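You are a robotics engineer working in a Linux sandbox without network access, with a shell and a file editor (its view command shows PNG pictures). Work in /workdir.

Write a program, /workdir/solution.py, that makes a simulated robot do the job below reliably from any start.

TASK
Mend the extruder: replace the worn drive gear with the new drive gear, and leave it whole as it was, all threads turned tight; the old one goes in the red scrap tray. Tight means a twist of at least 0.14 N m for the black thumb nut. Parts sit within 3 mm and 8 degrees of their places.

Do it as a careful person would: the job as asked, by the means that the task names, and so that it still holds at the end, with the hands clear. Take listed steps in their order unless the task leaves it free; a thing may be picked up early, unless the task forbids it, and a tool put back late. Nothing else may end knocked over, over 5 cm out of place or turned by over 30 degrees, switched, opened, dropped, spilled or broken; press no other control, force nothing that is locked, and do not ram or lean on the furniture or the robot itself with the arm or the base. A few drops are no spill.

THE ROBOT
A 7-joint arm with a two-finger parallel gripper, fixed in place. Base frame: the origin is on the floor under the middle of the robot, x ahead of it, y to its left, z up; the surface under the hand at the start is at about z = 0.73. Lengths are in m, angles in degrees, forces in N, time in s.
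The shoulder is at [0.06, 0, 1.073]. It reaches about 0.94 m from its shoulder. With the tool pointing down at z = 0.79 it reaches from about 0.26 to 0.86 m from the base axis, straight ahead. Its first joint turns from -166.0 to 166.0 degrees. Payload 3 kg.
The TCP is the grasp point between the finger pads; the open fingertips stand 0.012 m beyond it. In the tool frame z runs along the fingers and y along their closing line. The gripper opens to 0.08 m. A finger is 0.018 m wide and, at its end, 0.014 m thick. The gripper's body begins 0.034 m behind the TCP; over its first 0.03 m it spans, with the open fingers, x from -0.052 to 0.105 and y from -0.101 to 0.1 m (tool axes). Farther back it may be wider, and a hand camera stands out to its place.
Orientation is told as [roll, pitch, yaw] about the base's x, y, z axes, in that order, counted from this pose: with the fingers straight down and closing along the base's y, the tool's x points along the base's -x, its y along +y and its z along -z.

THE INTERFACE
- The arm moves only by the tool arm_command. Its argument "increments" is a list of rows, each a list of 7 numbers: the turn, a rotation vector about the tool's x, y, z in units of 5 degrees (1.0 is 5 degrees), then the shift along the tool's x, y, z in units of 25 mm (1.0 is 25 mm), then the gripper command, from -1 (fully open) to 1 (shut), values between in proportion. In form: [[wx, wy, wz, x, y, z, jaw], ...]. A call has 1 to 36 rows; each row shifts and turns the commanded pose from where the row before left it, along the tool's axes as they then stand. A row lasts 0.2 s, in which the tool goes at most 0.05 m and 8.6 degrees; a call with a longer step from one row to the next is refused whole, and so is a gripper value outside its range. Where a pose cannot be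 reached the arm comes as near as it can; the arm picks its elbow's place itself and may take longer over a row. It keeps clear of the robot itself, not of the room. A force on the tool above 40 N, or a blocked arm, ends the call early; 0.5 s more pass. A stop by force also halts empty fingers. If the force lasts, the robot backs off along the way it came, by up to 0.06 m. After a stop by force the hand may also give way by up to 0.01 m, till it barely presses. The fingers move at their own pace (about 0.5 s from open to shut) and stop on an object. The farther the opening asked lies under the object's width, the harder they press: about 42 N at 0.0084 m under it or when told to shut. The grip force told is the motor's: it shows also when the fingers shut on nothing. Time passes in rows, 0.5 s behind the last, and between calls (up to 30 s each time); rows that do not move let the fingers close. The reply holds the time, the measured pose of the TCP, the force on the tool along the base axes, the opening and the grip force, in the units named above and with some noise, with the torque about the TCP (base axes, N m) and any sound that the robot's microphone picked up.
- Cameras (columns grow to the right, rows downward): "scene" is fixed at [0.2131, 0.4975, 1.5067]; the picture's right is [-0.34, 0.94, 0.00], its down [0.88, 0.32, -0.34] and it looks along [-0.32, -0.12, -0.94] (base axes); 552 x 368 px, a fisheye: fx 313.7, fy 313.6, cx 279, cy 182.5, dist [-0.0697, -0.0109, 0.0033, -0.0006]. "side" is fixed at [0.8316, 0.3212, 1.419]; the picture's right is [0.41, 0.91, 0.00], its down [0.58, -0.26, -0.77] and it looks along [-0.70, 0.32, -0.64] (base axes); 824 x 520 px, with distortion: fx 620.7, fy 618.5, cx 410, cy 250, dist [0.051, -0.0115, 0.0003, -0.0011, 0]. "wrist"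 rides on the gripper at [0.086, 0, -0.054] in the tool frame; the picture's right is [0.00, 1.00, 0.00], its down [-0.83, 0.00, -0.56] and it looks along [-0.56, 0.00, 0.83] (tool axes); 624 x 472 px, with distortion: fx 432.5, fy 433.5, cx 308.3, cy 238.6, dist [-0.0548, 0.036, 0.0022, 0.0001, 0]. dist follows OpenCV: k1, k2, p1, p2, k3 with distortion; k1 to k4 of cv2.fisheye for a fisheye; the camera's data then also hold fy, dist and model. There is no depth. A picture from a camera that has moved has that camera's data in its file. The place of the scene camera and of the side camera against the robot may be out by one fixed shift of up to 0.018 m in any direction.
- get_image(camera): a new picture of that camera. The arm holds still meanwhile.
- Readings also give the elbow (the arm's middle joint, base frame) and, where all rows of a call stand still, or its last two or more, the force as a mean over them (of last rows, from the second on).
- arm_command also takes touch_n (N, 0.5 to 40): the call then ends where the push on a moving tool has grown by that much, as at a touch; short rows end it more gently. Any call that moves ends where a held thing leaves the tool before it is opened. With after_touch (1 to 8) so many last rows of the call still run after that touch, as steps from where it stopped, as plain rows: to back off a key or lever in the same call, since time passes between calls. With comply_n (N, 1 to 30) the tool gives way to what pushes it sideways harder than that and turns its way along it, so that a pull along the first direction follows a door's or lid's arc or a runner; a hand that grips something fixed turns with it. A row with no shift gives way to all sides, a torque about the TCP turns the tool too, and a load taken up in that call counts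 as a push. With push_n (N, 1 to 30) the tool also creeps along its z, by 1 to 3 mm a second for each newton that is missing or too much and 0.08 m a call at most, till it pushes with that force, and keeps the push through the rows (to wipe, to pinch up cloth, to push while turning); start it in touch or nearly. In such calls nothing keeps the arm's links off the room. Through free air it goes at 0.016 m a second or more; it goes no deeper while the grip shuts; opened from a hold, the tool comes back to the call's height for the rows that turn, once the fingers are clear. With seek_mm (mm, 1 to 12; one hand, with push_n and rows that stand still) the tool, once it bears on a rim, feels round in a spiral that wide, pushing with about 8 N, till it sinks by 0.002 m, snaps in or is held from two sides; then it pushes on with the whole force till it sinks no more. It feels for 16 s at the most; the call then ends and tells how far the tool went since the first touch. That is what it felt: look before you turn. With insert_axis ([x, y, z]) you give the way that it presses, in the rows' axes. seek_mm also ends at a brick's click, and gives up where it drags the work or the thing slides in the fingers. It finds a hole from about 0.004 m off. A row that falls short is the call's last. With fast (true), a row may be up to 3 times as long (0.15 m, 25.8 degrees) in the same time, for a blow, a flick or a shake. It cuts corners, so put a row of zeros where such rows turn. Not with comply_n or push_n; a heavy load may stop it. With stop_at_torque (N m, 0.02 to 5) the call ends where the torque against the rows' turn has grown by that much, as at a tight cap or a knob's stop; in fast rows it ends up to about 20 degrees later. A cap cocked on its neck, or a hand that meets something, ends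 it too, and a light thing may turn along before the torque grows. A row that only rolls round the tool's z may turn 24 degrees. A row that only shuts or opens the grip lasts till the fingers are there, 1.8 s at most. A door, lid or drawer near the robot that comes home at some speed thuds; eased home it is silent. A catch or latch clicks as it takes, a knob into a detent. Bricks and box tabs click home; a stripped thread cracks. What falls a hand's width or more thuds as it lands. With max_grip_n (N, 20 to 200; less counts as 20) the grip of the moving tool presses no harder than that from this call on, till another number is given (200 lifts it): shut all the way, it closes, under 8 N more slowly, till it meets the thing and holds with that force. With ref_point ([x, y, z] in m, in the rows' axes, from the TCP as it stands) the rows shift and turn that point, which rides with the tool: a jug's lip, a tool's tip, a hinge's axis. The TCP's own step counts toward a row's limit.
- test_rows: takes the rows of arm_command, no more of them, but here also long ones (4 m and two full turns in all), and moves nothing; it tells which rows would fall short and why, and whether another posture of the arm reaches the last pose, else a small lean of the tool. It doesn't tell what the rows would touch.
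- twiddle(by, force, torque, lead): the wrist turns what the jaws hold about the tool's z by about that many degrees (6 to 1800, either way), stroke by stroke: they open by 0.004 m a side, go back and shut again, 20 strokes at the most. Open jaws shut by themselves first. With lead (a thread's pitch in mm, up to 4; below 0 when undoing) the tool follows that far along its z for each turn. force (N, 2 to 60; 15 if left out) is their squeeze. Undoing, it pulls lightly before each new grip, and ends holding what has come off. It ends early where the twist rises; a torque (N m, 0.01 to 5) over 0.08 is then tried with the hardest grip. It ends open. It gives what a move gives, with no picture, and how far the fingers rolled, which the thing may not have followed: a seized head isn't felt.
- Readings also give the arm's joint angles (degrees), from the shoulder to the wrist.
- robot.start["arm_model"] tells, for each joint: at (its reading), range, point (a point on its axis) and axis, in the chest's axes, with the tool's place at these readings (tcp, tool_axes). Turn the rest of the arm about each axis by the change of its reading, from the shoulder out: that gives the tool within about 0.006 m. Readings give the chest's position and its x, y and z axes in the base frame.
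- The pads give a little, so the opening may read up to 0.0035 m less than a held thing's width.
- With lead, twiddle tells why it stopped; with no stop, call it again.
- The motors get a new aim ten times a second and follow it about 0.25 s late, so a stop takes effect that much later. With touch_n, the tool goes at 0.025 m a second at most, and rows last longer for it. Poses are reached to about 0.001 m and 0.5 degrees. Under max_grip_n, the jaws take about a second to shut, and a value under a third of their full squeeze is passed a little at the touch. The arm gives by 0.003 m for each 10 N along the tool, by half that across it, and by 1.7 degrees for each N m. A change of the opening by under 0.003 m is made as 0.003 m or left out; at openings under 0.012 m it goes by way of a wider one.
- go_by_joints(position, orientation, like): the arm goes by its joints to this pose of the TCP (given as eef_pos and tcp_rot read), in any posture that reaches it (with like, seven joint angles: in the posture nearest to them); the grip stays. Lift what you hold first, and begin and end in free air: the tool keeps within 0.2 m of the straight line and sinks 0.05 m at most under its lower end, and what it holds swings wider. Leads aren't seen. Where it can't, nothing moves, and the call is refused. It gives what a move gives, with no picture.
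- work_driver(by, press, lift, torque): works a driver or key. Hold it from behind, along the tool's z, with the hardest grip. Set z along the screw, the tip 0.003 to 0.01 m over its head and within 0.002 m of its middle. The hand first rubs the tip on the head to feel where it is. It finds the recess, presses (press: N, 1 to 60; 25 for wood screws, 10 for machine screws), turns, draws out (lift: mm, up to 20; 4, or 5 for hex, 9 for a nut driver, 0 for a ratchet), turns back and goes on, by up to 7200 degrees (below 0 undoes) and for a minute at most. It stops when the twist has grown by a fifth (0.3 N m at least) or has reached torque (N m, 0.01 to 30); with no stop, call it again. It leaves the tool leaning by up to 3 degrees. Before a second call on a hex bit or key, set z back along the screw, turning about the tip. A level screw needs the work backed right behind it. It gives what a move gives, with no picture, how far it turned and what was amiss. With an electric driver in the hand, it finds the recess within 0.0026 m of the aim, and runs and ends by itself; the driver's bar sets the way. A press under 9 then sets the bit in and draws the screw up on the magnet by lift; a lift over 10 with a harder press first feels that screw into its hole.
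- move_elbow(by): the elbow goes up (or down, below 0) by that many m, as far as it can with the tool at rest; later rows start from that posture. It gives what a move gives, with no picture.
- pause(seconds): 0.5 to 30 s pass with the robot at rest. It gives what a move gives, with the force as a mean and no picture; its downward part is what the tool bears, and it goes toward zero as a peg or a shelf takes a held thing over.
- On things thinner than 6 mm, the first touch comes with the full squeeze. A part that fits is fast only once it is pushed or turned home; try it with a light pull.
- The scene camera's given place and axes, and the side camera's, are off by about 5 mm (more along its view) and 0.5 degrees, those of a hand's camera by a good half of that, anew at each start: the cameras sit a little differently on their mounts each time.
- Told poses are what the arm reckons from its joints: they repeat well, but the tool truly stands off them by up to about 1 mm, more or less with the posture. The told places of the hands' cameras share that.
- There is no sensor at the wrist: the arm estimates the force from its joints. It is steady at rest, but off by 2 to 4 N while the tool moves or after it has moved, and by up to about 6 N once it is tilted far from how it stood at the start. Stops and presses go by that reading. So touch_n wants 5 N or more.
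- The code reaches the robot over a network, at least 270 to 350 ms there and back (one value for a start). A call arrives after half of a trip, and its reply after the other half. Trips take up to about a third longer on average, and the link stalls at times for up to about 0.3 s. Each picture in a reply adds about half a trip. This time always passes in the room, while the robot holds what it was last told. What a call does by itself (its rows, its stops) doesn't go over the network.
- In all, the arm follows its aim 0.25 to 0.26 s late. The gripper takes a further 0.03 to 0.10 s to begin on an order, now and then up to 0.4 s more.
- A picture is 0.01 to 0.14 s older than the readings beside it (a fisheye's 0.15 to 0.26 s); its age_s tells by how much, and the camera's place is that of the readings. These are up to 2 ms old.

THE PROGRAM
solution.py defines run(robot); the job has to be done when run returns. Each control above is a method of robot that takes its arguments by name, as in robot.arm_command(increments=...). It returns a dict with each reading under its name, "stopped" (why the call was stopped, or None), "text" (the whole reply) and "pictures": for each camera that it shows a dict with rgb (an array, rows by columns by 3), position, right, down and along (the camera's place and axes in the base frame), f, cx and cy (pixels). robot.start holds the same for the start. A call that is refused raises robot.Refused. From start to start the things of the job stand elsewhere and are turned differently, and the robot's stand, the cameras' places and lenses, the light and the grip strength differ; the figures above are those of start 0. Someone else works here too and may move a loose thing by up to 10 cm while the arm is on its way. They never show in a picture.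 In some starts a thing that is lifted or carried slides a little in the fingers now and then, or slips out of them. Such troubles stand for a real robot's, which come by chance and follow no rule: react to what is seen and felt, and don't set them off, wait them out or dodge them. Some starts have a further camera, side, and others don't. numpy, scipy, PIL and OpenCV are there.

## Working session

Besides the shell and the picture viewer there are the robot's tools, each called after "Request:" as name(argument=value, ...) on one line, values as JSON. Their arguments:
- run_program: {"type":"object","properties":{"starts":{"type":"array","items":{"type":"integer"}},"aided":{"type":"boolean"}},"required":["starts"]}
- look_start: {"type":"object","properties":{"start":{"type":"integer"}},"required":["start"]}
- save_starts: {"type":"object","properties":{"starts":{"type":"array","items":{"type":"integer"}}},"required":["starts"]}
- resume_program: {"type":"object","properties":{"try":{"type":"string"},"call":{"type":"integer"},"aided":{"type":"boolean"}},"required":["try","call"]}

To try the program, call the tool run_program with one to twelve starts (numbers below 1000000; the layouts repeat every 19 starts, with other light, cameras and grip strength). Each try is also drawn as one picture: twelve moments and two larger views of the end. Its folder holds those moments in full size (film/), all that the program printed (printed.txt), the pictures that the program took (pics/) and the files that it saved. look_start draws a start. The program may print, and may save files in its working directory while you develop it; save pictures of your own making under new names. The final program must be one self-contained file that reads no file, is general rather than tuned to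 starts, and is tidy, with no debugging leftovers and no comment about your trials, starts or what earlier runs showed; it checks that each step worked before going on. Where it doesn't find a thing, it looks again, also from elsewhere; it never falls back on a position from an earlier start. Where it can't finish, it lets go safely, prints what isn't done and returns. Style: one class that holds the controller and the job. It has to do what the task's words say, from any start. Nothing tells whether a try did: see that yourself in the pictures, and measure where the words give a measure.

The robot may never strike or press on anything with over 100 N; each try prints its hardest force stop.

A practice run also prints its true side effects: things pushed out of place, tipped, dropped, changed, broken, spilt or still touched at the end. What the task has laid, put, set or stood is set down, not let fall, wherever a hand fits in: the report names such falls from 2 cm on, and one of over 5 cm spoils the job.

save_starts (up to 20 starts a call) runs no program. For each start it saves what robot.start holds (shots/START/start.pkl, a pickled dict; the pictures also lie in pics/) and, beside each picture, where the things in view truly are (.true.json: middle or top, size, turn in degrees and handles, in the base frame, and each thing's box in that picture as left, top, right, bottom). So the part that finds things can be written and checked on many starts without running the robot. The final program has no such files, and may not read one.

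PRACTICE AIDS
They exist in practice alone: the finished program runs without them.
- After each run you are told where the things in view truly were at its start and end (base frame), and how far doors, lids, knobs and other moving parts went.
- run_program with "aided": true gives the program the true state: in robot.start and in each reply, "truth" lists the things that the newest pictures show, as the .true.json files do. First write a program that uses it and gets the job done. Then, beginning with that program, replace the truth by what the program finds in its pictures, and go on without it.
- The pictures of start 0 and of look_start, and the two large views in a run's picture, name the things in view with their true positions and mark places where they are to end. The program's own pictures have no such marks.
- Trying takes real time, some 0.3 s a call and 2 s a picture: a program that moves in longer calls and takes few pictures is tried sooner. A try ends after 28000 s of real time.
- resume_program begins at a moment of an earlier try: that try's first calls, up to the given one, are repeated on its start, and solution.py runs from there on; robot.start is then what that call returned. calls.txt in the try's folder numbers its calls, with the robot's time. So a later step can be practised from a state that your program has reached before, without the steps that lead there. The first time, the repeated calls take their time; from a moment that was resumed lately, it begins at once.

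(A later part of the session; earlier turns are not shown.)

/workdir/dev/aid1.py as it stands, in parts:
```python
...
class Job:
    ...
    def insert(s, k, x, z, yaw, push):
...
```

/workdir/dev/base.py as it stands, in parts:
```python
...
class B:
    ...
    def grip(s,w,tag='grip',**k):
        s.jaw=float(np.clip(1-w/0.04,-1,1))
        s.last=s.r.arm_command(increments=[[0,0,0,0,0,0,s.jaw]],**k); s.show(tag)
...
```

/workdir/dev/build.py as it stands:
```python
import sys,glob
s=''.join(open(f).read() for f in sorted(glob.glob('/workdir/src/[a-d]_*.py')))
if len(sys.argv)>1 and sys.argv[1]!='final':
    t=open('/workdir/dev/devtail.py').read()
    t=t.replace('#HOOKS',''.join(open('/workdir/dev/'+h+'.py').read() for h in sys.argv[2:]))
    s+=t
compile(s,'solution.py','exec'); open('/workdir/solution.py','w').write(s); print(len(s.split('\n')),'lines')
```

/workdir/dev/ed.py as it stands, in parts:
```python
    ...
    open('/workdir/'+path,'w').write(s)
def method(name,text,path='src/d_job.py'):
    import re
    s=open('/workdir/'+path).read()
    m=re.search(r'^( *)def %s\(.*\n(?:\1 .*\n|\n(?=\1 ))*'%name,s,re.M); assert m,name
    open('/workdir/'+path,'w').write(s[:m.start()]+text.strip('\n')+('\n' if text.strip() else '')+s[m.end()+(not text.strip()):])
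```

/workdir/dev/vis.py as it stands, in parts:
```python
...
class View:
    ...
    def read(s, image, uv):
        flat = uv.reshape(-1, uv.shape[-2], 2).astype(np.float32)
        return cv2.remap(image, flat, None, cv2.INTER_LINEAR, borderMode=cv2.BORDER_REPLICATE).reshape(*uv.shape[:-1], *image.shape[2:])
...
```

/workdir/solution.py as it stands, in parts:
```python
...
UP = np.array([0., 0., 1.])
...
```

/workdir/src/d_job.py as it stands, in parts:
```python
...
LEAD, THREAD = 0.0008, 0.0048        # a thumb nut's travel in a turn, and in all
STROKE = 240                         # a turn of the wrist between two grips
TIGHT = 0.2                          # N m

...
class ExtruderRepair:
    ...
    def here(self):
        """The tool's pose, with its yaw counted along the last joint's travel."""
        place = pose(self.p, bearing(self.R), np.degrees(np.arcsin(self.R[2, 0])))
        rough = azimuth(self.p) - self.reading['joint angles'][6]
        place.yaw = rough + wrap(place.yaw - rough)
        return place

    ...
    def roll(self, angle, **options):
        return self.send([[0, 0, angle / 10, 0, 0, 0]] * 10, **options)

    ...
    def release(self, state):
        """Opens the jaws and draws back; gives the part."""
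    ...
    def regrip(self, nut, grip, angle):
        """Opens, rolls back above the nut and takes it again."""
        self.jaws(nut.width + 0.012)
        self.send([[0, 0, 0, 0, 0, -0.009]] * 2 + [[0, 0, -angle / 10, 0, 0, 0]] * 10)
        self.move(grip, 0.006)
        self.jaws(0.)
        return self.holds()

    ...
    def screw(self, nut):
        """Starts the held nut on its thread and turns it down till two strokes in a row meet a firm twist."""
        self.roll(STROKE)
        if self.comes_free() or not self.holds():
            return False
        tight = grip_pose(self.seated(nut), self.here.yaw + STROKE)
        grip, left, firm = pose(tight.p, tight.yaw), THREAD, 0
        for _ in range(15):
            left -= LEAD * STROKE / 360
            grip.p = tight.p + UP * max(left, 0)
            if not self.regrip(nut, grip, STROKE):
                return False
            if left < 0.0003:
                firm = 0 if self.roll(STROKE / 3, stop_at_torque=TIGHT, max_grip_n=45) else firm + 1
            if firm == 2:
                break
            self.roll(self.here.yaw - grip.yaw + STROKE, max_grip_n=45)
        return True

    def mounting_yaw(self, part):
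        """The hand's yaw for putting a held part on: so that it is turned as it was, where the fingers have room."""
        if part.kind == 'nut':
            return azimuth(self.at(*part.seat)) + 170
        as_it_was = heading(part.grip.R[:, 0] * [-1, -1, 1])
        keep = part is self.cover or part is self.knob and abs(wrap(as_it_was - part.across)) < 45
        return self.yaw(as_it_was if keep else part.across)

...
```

Request:
run_program(starts=[2006,2007], aided=true)

```text
start 2006: the program ran to its end; ended at 383 s after 195 calls; force stops 0; side effects: none; picture: runs/056_start2006/film.png
truly, at the start (base frame, m): new drive gear middle [0.476, -0.281, 0.739], turned 52.0 degrees; extruder cover middle [0.582, -0.298, 0.801], turned -93.0 degrees; black thumb nut middle [0.584, -0.259, 0.813], turned -93.0 degrees; black thumb nut middle [0.58, -0.337, 0.813], turned -93.0 degrees; feed knob middle [0.582, -0.298, 0.817], turned -93.0 degrees; worn drive gear middle [0.582, -0.298, 0.786], turned -93.0 degrees; red scrap tray top [0.579, -0.416, 0.734], turned 29.0 degrees; blue fuse middle [0.553, 0.068, 0.749], turned -93.0 degrees; red fuse middle [0.555, 0.12, 0.749], turned -93.0 degrees; grey relay middle [0.602, 0.091, 0.753], turned -93.0 degrees
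truly, at the end (base frame, m): new drive gear middle [0.476, -0.281, 0.739], turned 52.0 degrees; extruder cover middle [0.582, -0.298, 0.801], turned -93.0 degrees; black thumb nut middle [0.584, -0.259, 0.815], turned -70.0 degrees; black thumb nut middle [0.58, -0.337, 0.813], turned -93.0 degrees; feed knob middle [0.506, -0.214, 0.739], turned 177.0 degrees; worn drive gear middle [0.582, -0.298, 0.786], turned -93.0 degrees; red scrap tray top [0.579, -0.416, 0.734], turned 29.0 degrees; red scrap tray middle [0.579, -0.416, 0.742], turned 29.0 degrees; extruder leaflet middle [0.8, -0.304, 0.863], turned -86.0 degrees; blue fuse middle [0.553, 0.068, 0.749], turned -93.0 degrees; grey relay middle [0.602, 0.091, 0.753], turned -93.0 degrees; fuse holder middle [0.606, 0.091, 0.738], turned -93.0 degrees; green terminal plug middle [0.656, 0.089, 0.748], turned -93.0 degrees; red fuse middle [0.555, 0.12, 0.749], turned -93.0 degrees
nut 0 grip 40.4 {0.15: 'TTTTTTTT', 0.2: 'TTTT-T--'} undo [-127.0, -72.0, 169.0, 49.0, -71.0] free ---T--TT
Traceback (most recent call last):
  File "solution.py", line 1594, in run
    try: job.run()
         ~~~~~~~^^
  File "solution.py", line 1569, in _run
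    s.travel(above); s.move(grip, 0.006); s.held = nut; nut.grip = SimpleNamespace(least=0.005); s.holds = lambda: True; s.jaws(0., max_grip_n=45); s.roll(STROKE)
    ~~~~~~~~^^^^^^^
  File "solution.py", line 677, in travel
    start, points, boxes = self.here, self.obstacles(), self.boxes()
                                                        ~~~~~~~~~~^^
  File "solution.py", line 765, in boxes
    load = self.held.cloud @ self.held.grip.R.T + self.held.grip.t
                             ^^^^^^^^^^^^^^^^
AttributeError: 'types.SimpleNamespace' object has no attribute 'R'

time 383 calls 195 pictures 9 cpu 5

start 2007: the program ran to its end; ended at 389 s after 200 calls; force stops 0; side effects: none; picture: runs/056_start2007/film.png
truly, at the start (base frame, m): new drive gear middle [0.14, 0.634, 0.739], turned 70.0 degrees; extruder cover middle [0.228, 0.615, 0.801], turned -8.0 degrees; black thumb nut middle [0.189, 0.621, 0.813], turned -8.0 degrees; black thumb nut middle [0.266, 0.61, 0.813], turned -8.0 degrees; feed knob middle [0.228, 0.615, 0.817], turned -8.0 degrees; worn drive gear middle [0.228, 0.615, 0.786], turned -8.0 degrees; red scrap tray top [0.279, 0.529, 0.734], turned -174.0 degrees; red scrap tray middle [0.279, 0.529, 0.742], turned -174.0 degrees
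truly, at the end (base frame, m): new drive gear middle [0.14, 0.634, 0.739], turned 70.0 degrees; extruder cover middle [0.228, 0.615, 0.801], turned -8.0 degrees; black thumb nut middle [0.189, 0.621, 0.814], turned 3.0 degrees; black thumb nut middle [0.266, 0.61, 0.813], turned -8.0 degrees; feed knob middle [0.157, 0.544, 0.739], turned -98.0 degrees; worn drive gear middle [0.228, 0.615, 0.786], turned -8.0 degrees; red scrap tray top [0.279, 0.529, 0.734], turned -174.0 degrees; red scrap tray middle [0.279, 0.529, 0.742], turned -174.0 degrees; extruder leaflet middle [0.243, 0.79, 0.863], turned -4.0 degrees; grey relay middle [-0.158, 0.67, 0.753], turned -8.0 degrees; fuse holder middle [-0.158, 0.674, 0.738], turned -8.0 degrees; green terminal plug middle [-0.151, 0.724, 0.748], turned -8.0 degrees
nut 0 grip 42.1 {0.15: 'TTTTTTTT', 0.2: 'TTTTTTTT'} undo [-50.0, -48.0, -47.0, 122.0, 3.0] free -T---T--
Traceback (most recent call last):
  File "solution.py", line 1594, in run
    try: job.run()
         ~~~~~~~^^
  File "solution.py", line 1569, in _run
    s.travel(above); s.move(grip, 0.006); s.held = nut; nut.grip = SimpleNamespace(least=0.005); s.holds = lambda: True; s.jaws(0., max_grip_n=45); s.roll(STROKE)
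    ~~~~~~~~^^^^^^^
  File "solution.py", line 677, in travel
    start, points, boxes = self.here, self.obstacles(), self.boxes()
                                                        ~~~~~~~~~~^^
  File "solution.py", line 765, in boxes
    load = self.held.cloud @ self.held.grip.R.T + self.held.grip.t
                             ^^^^^^^^^^^^^^^^
AttributeError: 'types.SimpleNamespace' object has no attribute 'R'

time 388 calls 200 pictures 11 cpu 8
```

```bash
cd /workdir && python - <<'EOF'
import sys; sys.path.insert(0,'dev')
p='src/d_job.py'; s=open(p).read()
old=s[s.index("        for _ in range(15):\n            left -= LEAD * STROKE / 360\n            grip.p = tight.p"):s.index("    def mounting_yaw")]
new='''        for _ in range(24):
            left -= LEAD * STROKE / 360
            grip.p = tight.p + UP * max(left, 0)
            if not self.regrip(nut, grip, STROKE):
                return False
            if left < 0.0003:
                firm = 0 if self.roll(STROKE / 3, stop_at_torque=TIGHT, max_grip_n=45) else firm + 1
            # The twist is read coarsely, so each stroke is carried through, with the pads slipping on a tight nut.
            self.roll(self.here.yaw - grip.yaw + STROKE, max_grip_n=45)
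            if firm == 2:
                return True
        self.release('on')
        raise RuntimeError(f'the {nut.name} does not get tight')

'''
s=s.replace(old,new)
s=s.replace("TIGHT = 0.2                          # N m","TIGHT = 0.17                         # the twist in N m that a thumb nut has to withstand")
open(p,'w').write(s)
EOF
python dev/build.py final && cp solution.py dev/final_057.py && diff solution.py dev/final_051.py; awk 'length>120' solution.py | wc -l; grep -n "def check_stud" -A32 src/d_job.py; grep -n "def view_from" -A16 src/d_job.py; grep -n "def here" -A8 src/d_job.py; grep -n "max_grip_n" src/d_job.py
```

```text
1495 lines
475c475
< TIGHT = 0.17                         # the twist in N m that a thumb nut has to withstand
---
> TIGHT = 0.2                          # N m
1354c1354
<         for _ in range(24):
---
>         for _ in range(15):
1361,1362d1360
<             # The twist is read coarsely, so each stroke is carried through, with the pads slipping on a tight nut.
<             self.roll(self.here.yaw - grip.yaw + STROKE, max_grip_n=45)
1364,1366c1362,1364
<                 return True
<         self.release('on')
<         raise RuntimeError(f'the {nut.name} does not get tight')
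---
>                 break
>             self.roll(self.here.yaw - grip.yaw + STROKE, max_grip_n=45)
>         return True
0
423:    def check_stud(self, part):
424-        """Looks at a part's stud or shaft: how high above its seat the part is on it, or None."""
425-        self.view_from(self.at(part.seat[0], 0, 0.14), self.yaw(90))
426-        view, others = self.picture(), self.others(part)
427-        guesses = (self.seated(part, z) for z in np.arange(0, STUD_TOP - part.seat[2] + 0.001, 0.001))
428-        found = max(guesses, key=lambda guess: match(view, edges(view, [guess], others), 2)[1])
429-        lean = 0 if part.round else 0.02
430-        if fit([view], found, others, (0.0003, 0.0003, 0.003, lean, lean, lean), 2) < part.sure:
431-            part.state = 'lost'
432-            return None
433-        part.R, part.t, part.state = found.R, found.t, 'on'
434-        return found.t[2] - self.at(*part.seat)[2]
435-
436-    def view_from(self, point, yaw):
437-        """Brings the hand as near to an upright pose as it can go."""
438-        inward = turn(azimuth(point) + 180)[:, 0]
439-        self.go_to_any(pose(point + inward * back, yaw + swing)
440-                       for back in np.arange(0, 0.3, 0.03) for swing in (0, 20, -20, 45, -45))
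441-
442-    def sight(self, thing, place):
443-        """How much of a thing the camera would see from a pose."""
444-        view = SimpleNamespace(eye=place.p + place.R @ self.camera)
445-        return unhidden(view, thing.cloud[::5] @ thing.R.T + thing.t, self.others(thing)).mean()
446-
447-    def inspect(self, thing):
448-        """Looks at a thing from two sides and finds how it lies; it counts as lost unless it is seen there."""
449-        views, swings = [], sorted(range(-180, 180, 20), key=abs)
450-        offsets = 0.08 * UP, 0.13 * UP, 0.18 * UP, turn(azimuth(thing.t)) @ [-0.05, 0, 0.2]
451-        for _ in range(2):
452-            under = np.r_[waist(thing)[:2], self.frame.t[2]]
453-            places = [pose(under + offset, self.yaw(90 + swing)) for offset in offsets for swing in swings]
454-            sights = [self.sight(thing, place) for place in places]
455-            self.go_to_any(place for place, sight in zip(places, sights) if sight >= 0.85 * max(sights))
436:    def view_from(self, point, yaw):
437-        """Brings the hand as near to an upright pose as it can go."""
438-        inward = turn(azimuth(point) + 180)[:, 0]
439-        self.go_to_any(pose(point + inward * back, yaw + swing)
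440-                       for back in np.arange(0, 0.3, 0.03) for swing in (0, 20, -20, 45, -45))
441-
442-    def sight(self, thing, place):
443-        """How much of a thing the camera would see from a pose."""
444-        view = SimpleNamespace(eye=place.p + place.R @ self.camera)
445-        return unhidden(view, thing.cloud[::5] @ thing.R.T + thing.t, self.others(thing)).mean()
446-
447-    def inspect(self, thing):
448-        """Looks at a thing from two sides and finds how it lies; it counts as lost unless it is seen there."""
449-        views, swings = [], sorted(range(-180, 180, 20), key=abs)
450-        offsets = 0.08 * UP, 0.13 * UP, 0.18 * UP, turn(azimuth(thing.t)) @ [-0.05, 0, 0.2]
451-        for _ in range(2):
452-            under = np.r_[waist(thing)[:2], self.frame.t[2]]
143:    def here(self):
144-        """The tool's pose, with its yaw counted along the last joint's travel."""
145-        place = pose(self.p, bearing(self.R), np.degrees(np.arcsin(self.R[2, 0])))
146-        rough = azimuth(self.p) - self.reading['joint angles'][6]
147-        place.yaw = rough + wrap(place.yaw - rough)
148-        return place
149-
150-    def send(self, steps, **options):
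151-        """Runs steps (a turn in degrees and a shift in m, tool axes); tells whether all were done."""
872:        self.jaws(0., max_grip_n=200)
899:                firm = 0 if self.roll(STROKE / 3, stop_at_torque=TIGHT, max_grip_n=45) else firm + 1
901:            self.roll(self.here.yaw - grip.yaw + STROKE, max_grip_n=45)
```

Request:
run_program(starts=[2014,2015,2016,2017,2018,2019,2020,2021,2022,2023,2024,2025])

```text
start 2014: the program ran to its end; ended at 890 s after 478 calls; force stops 0; side effects: none; picture: runs/057_start2014/film.png
truly, at the start (base frame, m): new drive gear middle [0.188, 0.586, 0.739], turned -101.0 degrees; extruder cover middle [0.284, 0.69, 0.801], turned -11.0 degrees; black thumb nut middle [0.245, 0.697, 0.813], turned -11.0 degrees; black thumb nut middle [0.322, 0.682, 0.813], turned -11.0 degrees; feed knob middle [0.284, 0.69, 0.817], turned -11.0 degrees; red scrap tray top [0.474, 0.673, 0.734], turned -11.0 degrees
truly, at the end (base frame, m): new drive gear middle [0.284, 0.69, 0.786], turned -101.0 degrees; extruder cover middle [0.285, 0.69, 0.801], turned -11.0 degrees; black thumb nut middle [0.245, 0.697, 0.813], turned -102.0 degrees; black thumb nut middle [0.322, 0.682, 0.813], turned -153.0 degrees; feed knob middle [0.284, 0.69, 0.817], turned -11.0 degrees; worn drive gear middle [0.473, 0.673, 0.743], turned -11.0 degrees; red scrap tray top [0.474, 0.673, 0.734], turned -11.0 degrees; red scrap tray middle [0.474, 0.673, 0.742], turned -11.0 degrees; extruder leaflet middle [0.265, 0.937, 0.863], turned -9.0 degrees
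The extruder is mended and the worn gear is in the scrap tray.

start 2015: the program ran to its end; ended at 867 s after 443 calls; force stops 0; side effects: none; picture: runs/057_start2015/film.png
truly, at the start (base frame, m): new drive gear middle [0.232, 0.69, 0.739], turned 121.0 degrees; extruder cover middle [0.319, 0.723, 0.801], turned -9.0 degrees; black thumb nut middle [0.281, 0.729, 0.813], turned -9.0 degrees; black thumb nut middle [0.358, 0.717, 0.813], turned -9.0 degrees; feed knob middle [0.319, 0.723, 0.817], turned -9.0 degrees; worn drive gear middle [0.319, 0.723, 0.786], turned -9.0 degrees; red scrap tray top [0.424, 0.743, 0.734], turned -133.0 degrees; blue fuse middle [-0.048, 0.734, 0.749], turned -9.0 degrees; grey relay middle [-0.066, 0.785, 0.753], turned -9.0 degrees
truly, at the end (base frame, m): new drive gear middle [0.319, 0.723, 0.786], turned -39.0 degrees; extruder cover middle [0.318, 0.723, 0.801], turned -9.0 degrees; black thumb nut middle [0.281, 0.729, 0.813], turned 145.0 degrees; black thumb nut middle [0.358, 0.717, 0.813], turned -130.0 degrees; feed knob middle [0.319, 0.723, 0.817], turned -9.0 degrees; worn drive gear middle [0.419, 0.731, 0.743], turned -69.0 degrees; red scrap tray top [0.425, 0.743, 0.734], turned -133.0 degrees; red scrap tray middle [0.425, 0.743, 0.742], turned -133.0 degrees; extruder leaflet middle [0.325, 0.937, 0.863], turned -9.0 degrees; blue fuse middle [-0.048, 0.734, 0.749], turned -9.0 degrees
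The extruder is mended and the worn gear is in the scrap tray.

start 2016: the program ran to its end; ended at 854 s after 440 calls; force stops 0; side effects: none; picture: runs/057_start2016/film.png
truly, at the start (base frame, m): new drive gear middle [0.0, 0.648, 0.739], turned -39.0 degrees; extruder cover middle [0.051, 0.728, 0.801], turned 10.0 degrees; black thumb nut middle [0.012, 0.721, 0.813], turned 10.0 degrees; black thumb nut middle [0.089, 0.735, 0.813], turned 10.0 degrees; feed knob middle [0.051, 0.728, 0.817], turned 10.0 degrees; worn drive gear middle [0.051, 0.728, 0.786], turned 10.0 degrees; red scrap tray top [0.174, 0.779, 0.734], turned -107.0 degrees; blue fuse middle [-0.299, 0.618, 0.749], turned 10.0 degrees; red fuse middle [-0.351, 0.609, 0.749], turned 10.0 degrees; grey relay middle [-0.333, 0.661, 0.753], turned 10.0 degrees; fuse holder middle [-0.334, 0.665, 0.738], turned 10.0 degrees; green terminal plug middle [-0.343, 0.714, 0.748], turned 10.0 degrees
truly, at the end (base frame, m): new drive gear middle [0.051, 0.728, 0.786], turned -28.0 degrees; extruder cover middle [0.052, 0.728, 0.801], turned 10.0 degrees; black thumb nut middle [0.012, 0.721, 0.813], turned -77.0 degrees; black thumb nut middle [0.089, 0.735, 0.813], turned -98.0 degrees; feed knob middle [0.051, 0.728, 0.817], turned 10.0 degrees; worn drive gear middle [0.173, 0.779, 0.743], turned 70.0 degrees; red scrap tray top [0.174, 0.779, 0.734], turned -107.0 degrees; red scrap tray middle [0.174, 0.779, 0.742], turned -107.0 degrees; extruder leaflet middle [-0.033, 0.943, 0.863], turned 9.0 degrees; blue fuse middle [-0.299, 0.618, 0.749], turned 10.0 degrees
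The extruder is mended and the worn gear is in the scrap tray.

start 2017: the program ran to its end; ended at 988 s after 524 calls; force stops 0; side effects: none; picture: runs/057_start2017/film.png
truly, at the start (base frame, m): new drive gear middle [0.039, 0.678, 0.739], turned 26.0 degrees; extruder cover middle [0.251, 0.675, 0.801], turned -5.0 degrees; black thumb nut middle [0.212, 0.679, 0.813], turned -5.0 degrees; black thumb nut middle [0.289, 0.672, 0.813], turned -5.0 degrees; feed knob middle [0.251, 0.675, 0.817], turned -5.0 degrees; worn drive gear middle [0.251, 0.675, 0.786], turned -5.0 degrees; red scrap tray top [0.18, 0.582, 0.734], turned 176.0 degrees; red scrap tray middle [0.18, 0.582, 0.742], turned 176.0 degrees; blue fuse middle [-0.116, 0.66, 0.749], turned -5.0 degrees; red fuse middle [-0.168, 0.665, 0.749], turned -5.0 degrees
truly, at the end (base frame, m): new drive gear middle [0.25, 0.676, 0.786], turned 28.0 degrees; extruder cover middle [0.251, 0.676, 0.801], turned -5.0 degrees; black thumb nut middle [0.212, 0.679, 0.813], turned -103.0 degrees; black thumb nut middle [0.289, 0.672, 0.813], turned -119.0 degrees; feed knob middle [0.251, 0.675, 0.817], turned -5.0 degrees; worn drive gear middle [0.181, 0.584, 0.743], turned -5.0 degrees; red scrap tray top [0.18, 0.582, 0.734], turned 176.0 degrees; red scrap tray middle [0.18, 0.582, 0.742], turned 176.0 degrees; extruder leaflet middle [0.204, 0.861, 0.863], turned 7.0 degrees; blue fuse middle [-0.116, 0.66, 0.749], turned -5.0 degrees
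The extruder is mended and the worn gear is in the scrap tray.

start 2018: the program ran to its end; ended at 856 s after 468 calls; force stops 0; side effects: none; picture: runs/057_start2018/film.png
truly, at the start (base frame, m): new drive gear middle [0.59, -0.374, 0.739], turned -28.0 degrees; extruder cover middle [0.533, -0.396, 0.801], turned -99.0 degrees; black thumb nut middle [0.539, -0.357, 0.813], turned -99.0 degrees; black thumb nut middle [0.527, -0.434, 0.813], turned -99.0 degrees; feed knob middle [0.533, -0.396, 0.817], turned -99.0 degrees; worn drive gear middle [0.533, -0.396, 0.786], turned -99.0 degrees; red scrap tray top [0.432, -0.403, 0.734], turned -110.0 degrees; red scrap tray middle [0.432, -0.403, 0.742], turned -110.0 degrees
truly, at the end (base frame, m): new drive gear middle [0.533, -0.395, 0.786], turned -30.0 degrees; extruder cover middle [0.533, -0.396, 0.801], turned -99.0 degrees; black thumb nut middle [0.539, -0.357, 0.813], turned 150.0 degrees; black thumb nut middle [0.527, -0.434, 0.813], turned 127.0 degrees; feed knob middle [0.533, -0.396, 0.817], turned -99.0 degrees; worn drive gear middle [0.408, -0.422, 0.743], turned -97.0 degrees; red scrap tray top [0.432, -0.403, 0.734], turned -110.0 degrees; red scrap tray middle [0.432, -0.403, 0.742], turned -110.0 degrees; extruder leaflet middle [0.773, -0.358, 0.863], turned -100.0 degrees
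The extruder is mended and the worn gear is in the scrap tray.

start 2019: the program ran to its end; ended at 834 s after 445 calls; force stops 0; side effects: none; picture: runs/057_start2019/film.png
truly, at the start (base frame, m): new drive gear middle [0.136, 0.541, 0.739], turned 173.0 degrees; extruder cover middle [0.16, 0.733, 0.801], turned 8.0 degrees; black thumb nut middle [0.121, 0.728, 0.813], turned 8.0 degrees; black thumb nut middle [0.198, 0.739, 0.813], turned 8.0 degrees; feed knob middle [0.16, 0.733, 0.817], turned 8.0 degrees; worn drive gear middle [0.16, 0.733, 0.786], turned 8.0 degrees; red scrap tray top [0.256, 0.671, 0.734], turned 62.0 degrees; blue fuse middle [-0.195, 0.638, 0.749], turned 8.0 degrees; red scrap tray middle [0.256, 0.671, 0.742], turned 62.0 degrees
truly, at the end (base frame, m): new drive gear middle [0.16, 0.734, 0.786], turned 173.0 degrees; extruder cover middle [0.159, 0.734, 0.801], turned 8.0 degrees; black thumb nut middle [0.121, 0.728, 0.813], turned -89.0 degrees; black thumb nut middle [0.198, 0.739, 0.813], turned -108.0 degrees; feed knob middle [0.16, 0.733, 0.817], turned 8.0 degrees; worn drive gear middle [0.256, 0.67, 0.743], turned 23.0 degrees; red scrap tray top [0.256, 0.671, 0.734], turned 62.0 degrees; red scrap tray middle [0.256, 0.671, 0.742], turned 62.0 degrees; extruder leaflet middle [0.246, 0.936, 0.863], turned 2.0 degrees; blue fuse middle [-0.195, 0.638, 0.749], turned 8.0 degrees
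The extruder is mended and the worn gear is in the scrap tray.

start 2020: the program ran to its end; ended at 828 s after 440 calls; force stops 0; side effects: none; picture: runs/057_start2020/film.png
truly, at the start (base frame, m): new drive gear middle [0.184, 0.721, 0.739], turned 88.0 degrees; extruder cover middle [0.077, 0.737, 0.801], turned 9.0 degrees; black thumb nut middle [0.039, 0.731, 0.813], turned 9.0 degrees; black thumb nut middle [0.116, 0.744, 0.813], turned 9.0 degrees; feed knob middle [0.077, 0.737, 0.817], turned 9.0 degrees; red scrap tray top [0.086, 0.631, 0.734], turned 53.0 degrees
truly, at the end (base frame, m): new drive gear middle [0.078, 0.737, 0.786], turned 168.0 degrees; extruder cover middle [0.077, 0.737, 0.801], turned 10.0 degrees; black thumb nut middle [0.039, 0.731, 0.813], turned -84.0 degrees; black thumb nut middle [0.116, 0.744, 0.813], turned -106.0 degrees; feed knob middle [0.077, 0.737, 0.817], turned 10.0 degrees; worn drive gear middle [0.086, 0.632, 0.743], turned 9.0 degrees; red scrap tray top [0.086, 0.632, 0.734], turned 53.0 degrees; red scrap tray middle [0.086, 0.632, 0.742], turned 53.0 degrees; extruder leaflet middle [0.173, 0.945, 0.863], turned 19.0 degrees; blue fuse middle [-0.274, 0.631, 0.749], turned 9.0 degrees
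The extruder is mended and the worn gear is in the scrap tray.

start 2021: the program ran to its end; ended at 833 s after 452 calls; force stops 0; side effects: none; picture: runs/057_start2021/film.png
truly, at the start (base frame, m): new drive gear middle [0.029, 0.687, 0.739], turned -155.0 degrees; extruder cover middle [0.19, 0.741, 0.801], turned -1.0 degrees; black thumb nut middle [0.151, 0.742, 0.813], turned -1.0 degrees; black thumb nut middle [0.229, 0.74, 0.813], turned -1.0 degrees; feed knob middle [0.19, 0.741, 0.817], turned -1.0 degrees; worn drive gear middle [0.19, 0.741, 0.786], turned -1.0 degrees; red scrap tray top [0.316, 0.761, 0.734], turned 125.0 degrees
truly, at the end (base frame, m): new drive gear middle [0.19, 0.741, 0.786], turned -155.0 degrees; extruder cover middle [0.19, 0.742, 0.801], turned -1.0 degrees; black thumb nut middle [0.151, 0.742, 0.813], turned -60.0 degrees; black thumb nut middle [0.229, 0.74, 0.813], turned -113.0 degrees; feed knob middle [0.19, 0.741, 0.817], turned -1.0 degrees; worn drive gear middle [0.304, 0.752, 0.743], turned -47.0 degrees; red scrap tray top [0.316, 0.761, 0.734], turned 125.0 degrees; red scrap tray middle [0.316, 0.761, 0.742], turned 125.0 degrees; extruder leaflet middle [0.265, 0.959, 0.863], turned 0.0 degrees
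The extruder is mended and the worn gear is in the scrap tray.

start 2022: the program ran to its end; ended at 985 s after 515 calls; force stops 0; side effects: none; picture: runs/057_start2022/film.png
truly, at the start (base frame, m): new drive gear middle [0.086, 0.712, 0.739], turned -150.0 degrees; extruder cover middle [0.172, 0.768, 0.801], turned 1.0 degrees; black thumb nut middle [0.134, 0.767, 0.813], turned 1.0 degrees; black thumb nut middle [0.211, 0.769, 0.813], turned 1.0 degrees; feed knob middle [0.172, 0.768, 0.817], turned 1.0 degrees; worn drive gear middle [0.172, 0.768, 0.786], turned 1.0 degrees; red scrap tray top [0.234, 0.838, 0.734], turned 0.0 degrees
truly, at the end (base frame, m): new drive gear middle [0.173, 0.769, 0.786], turned -110.0 degrees; extruder cover middle [0.172, 0.768, 0.801], turned 1.0 degrees; black thumb nut middle [0.134, 0.767, 0.813], turned 8.0 degrees; black thumb nut middle [0.211, 0.769, 0.813], turned -118.0 degrees; feed knob middle [0.172, 0.768, 0.817], turned 1.0 degrees; worn drive gear middle [0.218, 0.84, 0.743], turned 1.0 degrees; red scrap tray top [0.234, 0.838, 0.734], turned 0.0 degrees; red scrap tray middle [0.234, 0.838, 0.742], turned 0.0 degrees; extruder leaflet middle [0.179, 0.994, 0.863], turned 1.0 degrees; blue fuse middle [-0.19, 0.713, 0.749], turned 1.0 degrees
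The extruder is mended and the worn gear is in the scrap tray.

start 2023: the program ran to its end; ended at 833 s after 441 calls; force stops 0; side effects: none; picture: runs/057_start2023/film.png
truly, at the start (base frame, m): new drive gear middle [0.232, 0.476, 0.739], turned 73.0 degrees; extruder cover middle [0.265, 0.593, 0.801], turned -4.0 degrees; black thumb nut middle [0.226, 0.596, 0.813], turned -4.0 degrees; black thumb nut middle [0.304, 0.591, 0.813], turned -4.0 degrees; feed knob middle [0.265, 0.593, 0.817], turned -4.0 degrees; worn drive gear middle [0.265, 0.593, 0.786], turned -4.0 degrees; red scrap tray top [0.383, 0.603, 0.734], turned 175.0 degrees; blue fuse middle [-0.101, 0.57, 0.749], turned -4.0 degrees; red fuse middle [-0.153, 0.573, 0.749], turned -4.0 degrees; grey relay middle [-0.124, 0.619, 0.753], turned -4.0 degrees; fuse holder middle [-0.124, 0.623, 0.738], turned -4.0 degrees; green terminal plug middle [-0.121, 0.673, 0.748], turned -4.0 degrees
truly, at the end (base frame, m): new drive gear middle [0.265, 0.593, 0.786], turned 73.0 degrees; extruder cover middle [0.266, 0.594, 0.801], turned -4.0 degrees; black thumb nut middle [0.226, 0.596, 0.813], turned -117.0 degrees; black thumb nut middle [0.304, 0.591, 0.813], turned -121.0 degrees; feed knob middle [0.265, 0.593, 0.817], turned -4.0 degrees; worn drive gear middle [0.383, 0.603, 0.743], turned -34.0 degrees; red scrap tray top [0.383, 0.603, 0.734], turned 175.0 degrees; red scrap tray middle [0.383, 0.603, 0.742], turned 175.0 degrees; extruder leaflet middle [0.37, 0.809, 0.863], turned 1.0 degrees; blue fuse middle [-0.101, 0.57, 0.749], turned -4.0 degrees
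The extruder is mended and the worn gear is in the scrap tray.

start 2024: the program ran to its end; ended at 836 s after 438 calls; force stops 0; side effects: none; picture: runs/057_start2024/film.png
truly, at the start (base frame, m): new drive gear middle [0.51, -0.18, 0.739], turned -119.0 degrees; extruder cover middle [0.534, -0.363, 0.801], turned -101.0 degrees; black thumb nut middle [0.541, -0.325, 0.813], turned -101.0 degrees; black thumb nut middle [0.526, -0.402, 0.813], turned -101.0 degrees; feed knob middle [0.534, -0.363, 0.817], turned -101.0 degrees; worn drive gear middle [0.534, -0.363, 0.786], turned -101.0 degrees; red scrap tray top [0.436, -0.329, 0.734], turned -179.0 degrees; red scrap tray middle [0.436, -0.329, 0.742], turned -179.0 degrees
truly, at the end (base frame, m): new drive gear middle [0.534, -0.363, 0.786], turned -119.0 degrees; extruder cover middle [0.534, -0.363, 0.801], turned -101.0 degrees; black thumb nut middle [0.541, -0.325, 0.813], turned 151.0 degrees; black thumb nut middle [0.526, -0.402, 0.813], turned 130.0 degrees; feed knob middle [0.534, -0.363, 0.817], turned -101.0 degrees; worn drive gear middle [0.436, -0.329, 0.743], turned -146.0 degrees; red scrap tray top [0.436, -0.329, 0.734], turned -179.0 degrees; red scrap tray middle [0.436, -0.329, 0.742], turned -179.0 degrees; extruder leaflet middle [0.743, -0.317, 0.863], turned -93.0 degrees; blue fuse middle [0.557, 0.003, 0.749], turned -101.0 degrees
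The extruder is mended and the worn gear is in the scrap tray.

start 2025: the program ran to its end; ended at 921 s after 479 calls; force stops 0; side effects: none; picture: runs/057_start2025/film.png
truly, at the start (base frame, m): new drive gear middle [0.476, -0.282, 0.739], turned 52.0 degrees; extruder cover middle [0.582, -0.298, 0.801], turned -93.0 degrees; black thumb nut middle [0.584, -0.259, 0.813], turned -93.0 degrees; black thumb nut middle [0.58, -0.337, 0.813], turned -93.0 degrees; feed knob middle [0.582, -0.298, 0.817], turned -93.0 degrees; worn drive gear middle [0.582, -0.298, 0.786], turned -93.0 degrees; red scrap tray top [0.579, -0.416, 0.734], turned 29.0 degrees; blue fuse middle [0.553, 0.067, 0.749], turned -93.0 degrees; grey relay middle [0.602, 0.091, 0.753], turned -93.0 degrees; red fuse middle [0.555, 0.119, 0.749], turned -93.0 degrees; fuse holder middle [0.606, 0.091, 0.738], turned -93.0 degrees; green terminal plug middle [0.656, 0.088, 0.748], turned -93.0 degrees; fan bridge middle [0.71, 0.276, 0.751], turned -93.0 degrees
truly, at the end (base frame, m): new drive gear middle [0.582, -0.299, 0.786], turned 52.0 degrees; extruder cover middle [0.582, -0.298, 0.801], turned -93.0 degrees; black thumb nut middle [0.584, -0.259, 0.813], turned -148.0 degrees; black thumb nut middle [0.58, -0.337, 0.813], turned 21.0 degrees; feed knob middle [0.582, -0.298, 0.817], turned -93.0 degrees; worn drive gear middle [0.579, -0.417, 0.743], turned -138.0 degrees; red scrap tray top [0.579, -0.417, 0.734], turned 29.0 degrees; red scrap tray middle [0.579, -0.417, 0.742], turned 29.0 degrees; extruder leaflet middle [0.8, -0.304, 0.863], turned -86.0 degrees; blue fuse middle [0.553, 0.067, 0.749], turned -93.0 degrees
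The extruder is mended and the worn gear is in the scrap tray.
```

View /workdir/runs/057_start2018/film.png

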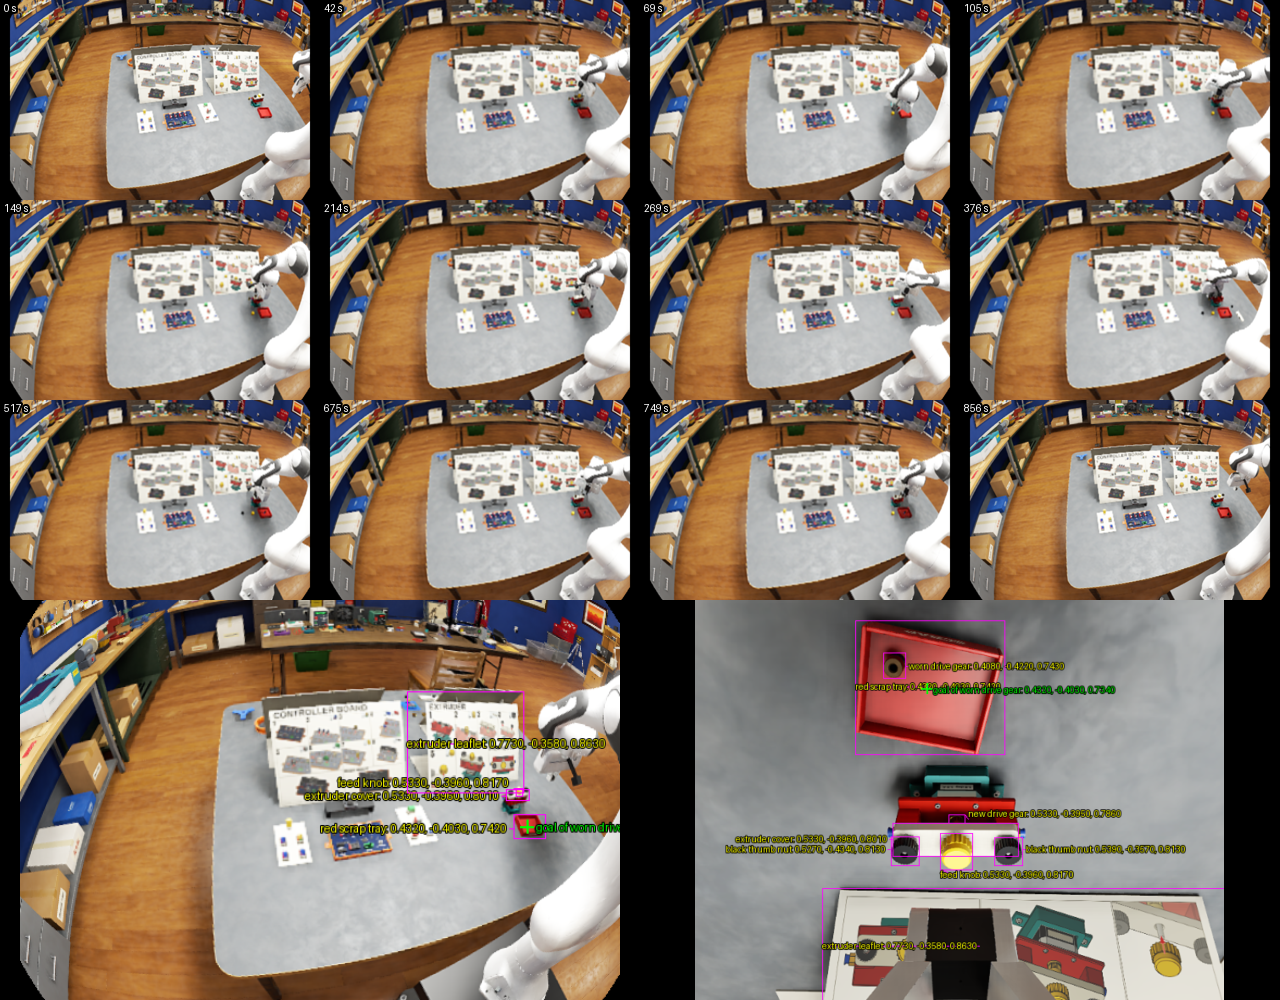

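```bash
cd /workdir && for d in runs/057_*; do echo $d $(grep -c get_image $d/calls.txt); done; cat dev/mont.py
```

```text
runs/057_start2014 52
runs/057_start2015 41
runs/057_start2016 41
runs/057_start2017 66
runs/057_start2018 46
runs/057_start2019 41
runs/057_start2020 43
runs/057_start2021 41
runs/057_start2022 61
runs/057_start2023 41
runs/057_start2024 43
runs/057_start2025 51
import sys,cv2,numpy as np
out=sys.argv[1]; cols=int(sys.argv[2]); sc=float(sys.argv[3])
ims=[]
for f in sys.argv[4:]:
    m=cv2.imread(f); m=cv2.resize(m,None,fx=sc,fy=sc,interpolation=cv2.INTER_CUBIC if sc>1 else cv2.INTER_AREA)
    cv2.putText(m,'/'.join(f.split('/')[-2:]),(4,14),0,0.45,(0,255,0),1); ims.append(m)
h=max(m.shape[0] for m in ims); w=max(m.shape[1] for m in ims)
W=np.zeros((h*((len(ims)+cols-1)//cols),w*cols,3),np.uint8)
for i,m in enumerate(ims): W[i//cols*h:i//cols*h+m.shape[0],i%cols*w:i%cols*w+m.shape[1]]=m
cv2.imwrite(out,W)
```

```bash
cd /workdir && for s in 2014 2017 2018 2022 2025; do python dev/mont.py dev/m_$s.png 10 0.3 $(ls runs/057_start$s/pics/*_wrist.png); ls runs/057_start$s/pics/*_wrist.png | wc -l; done
```

```text
53
67
47
62
52
```

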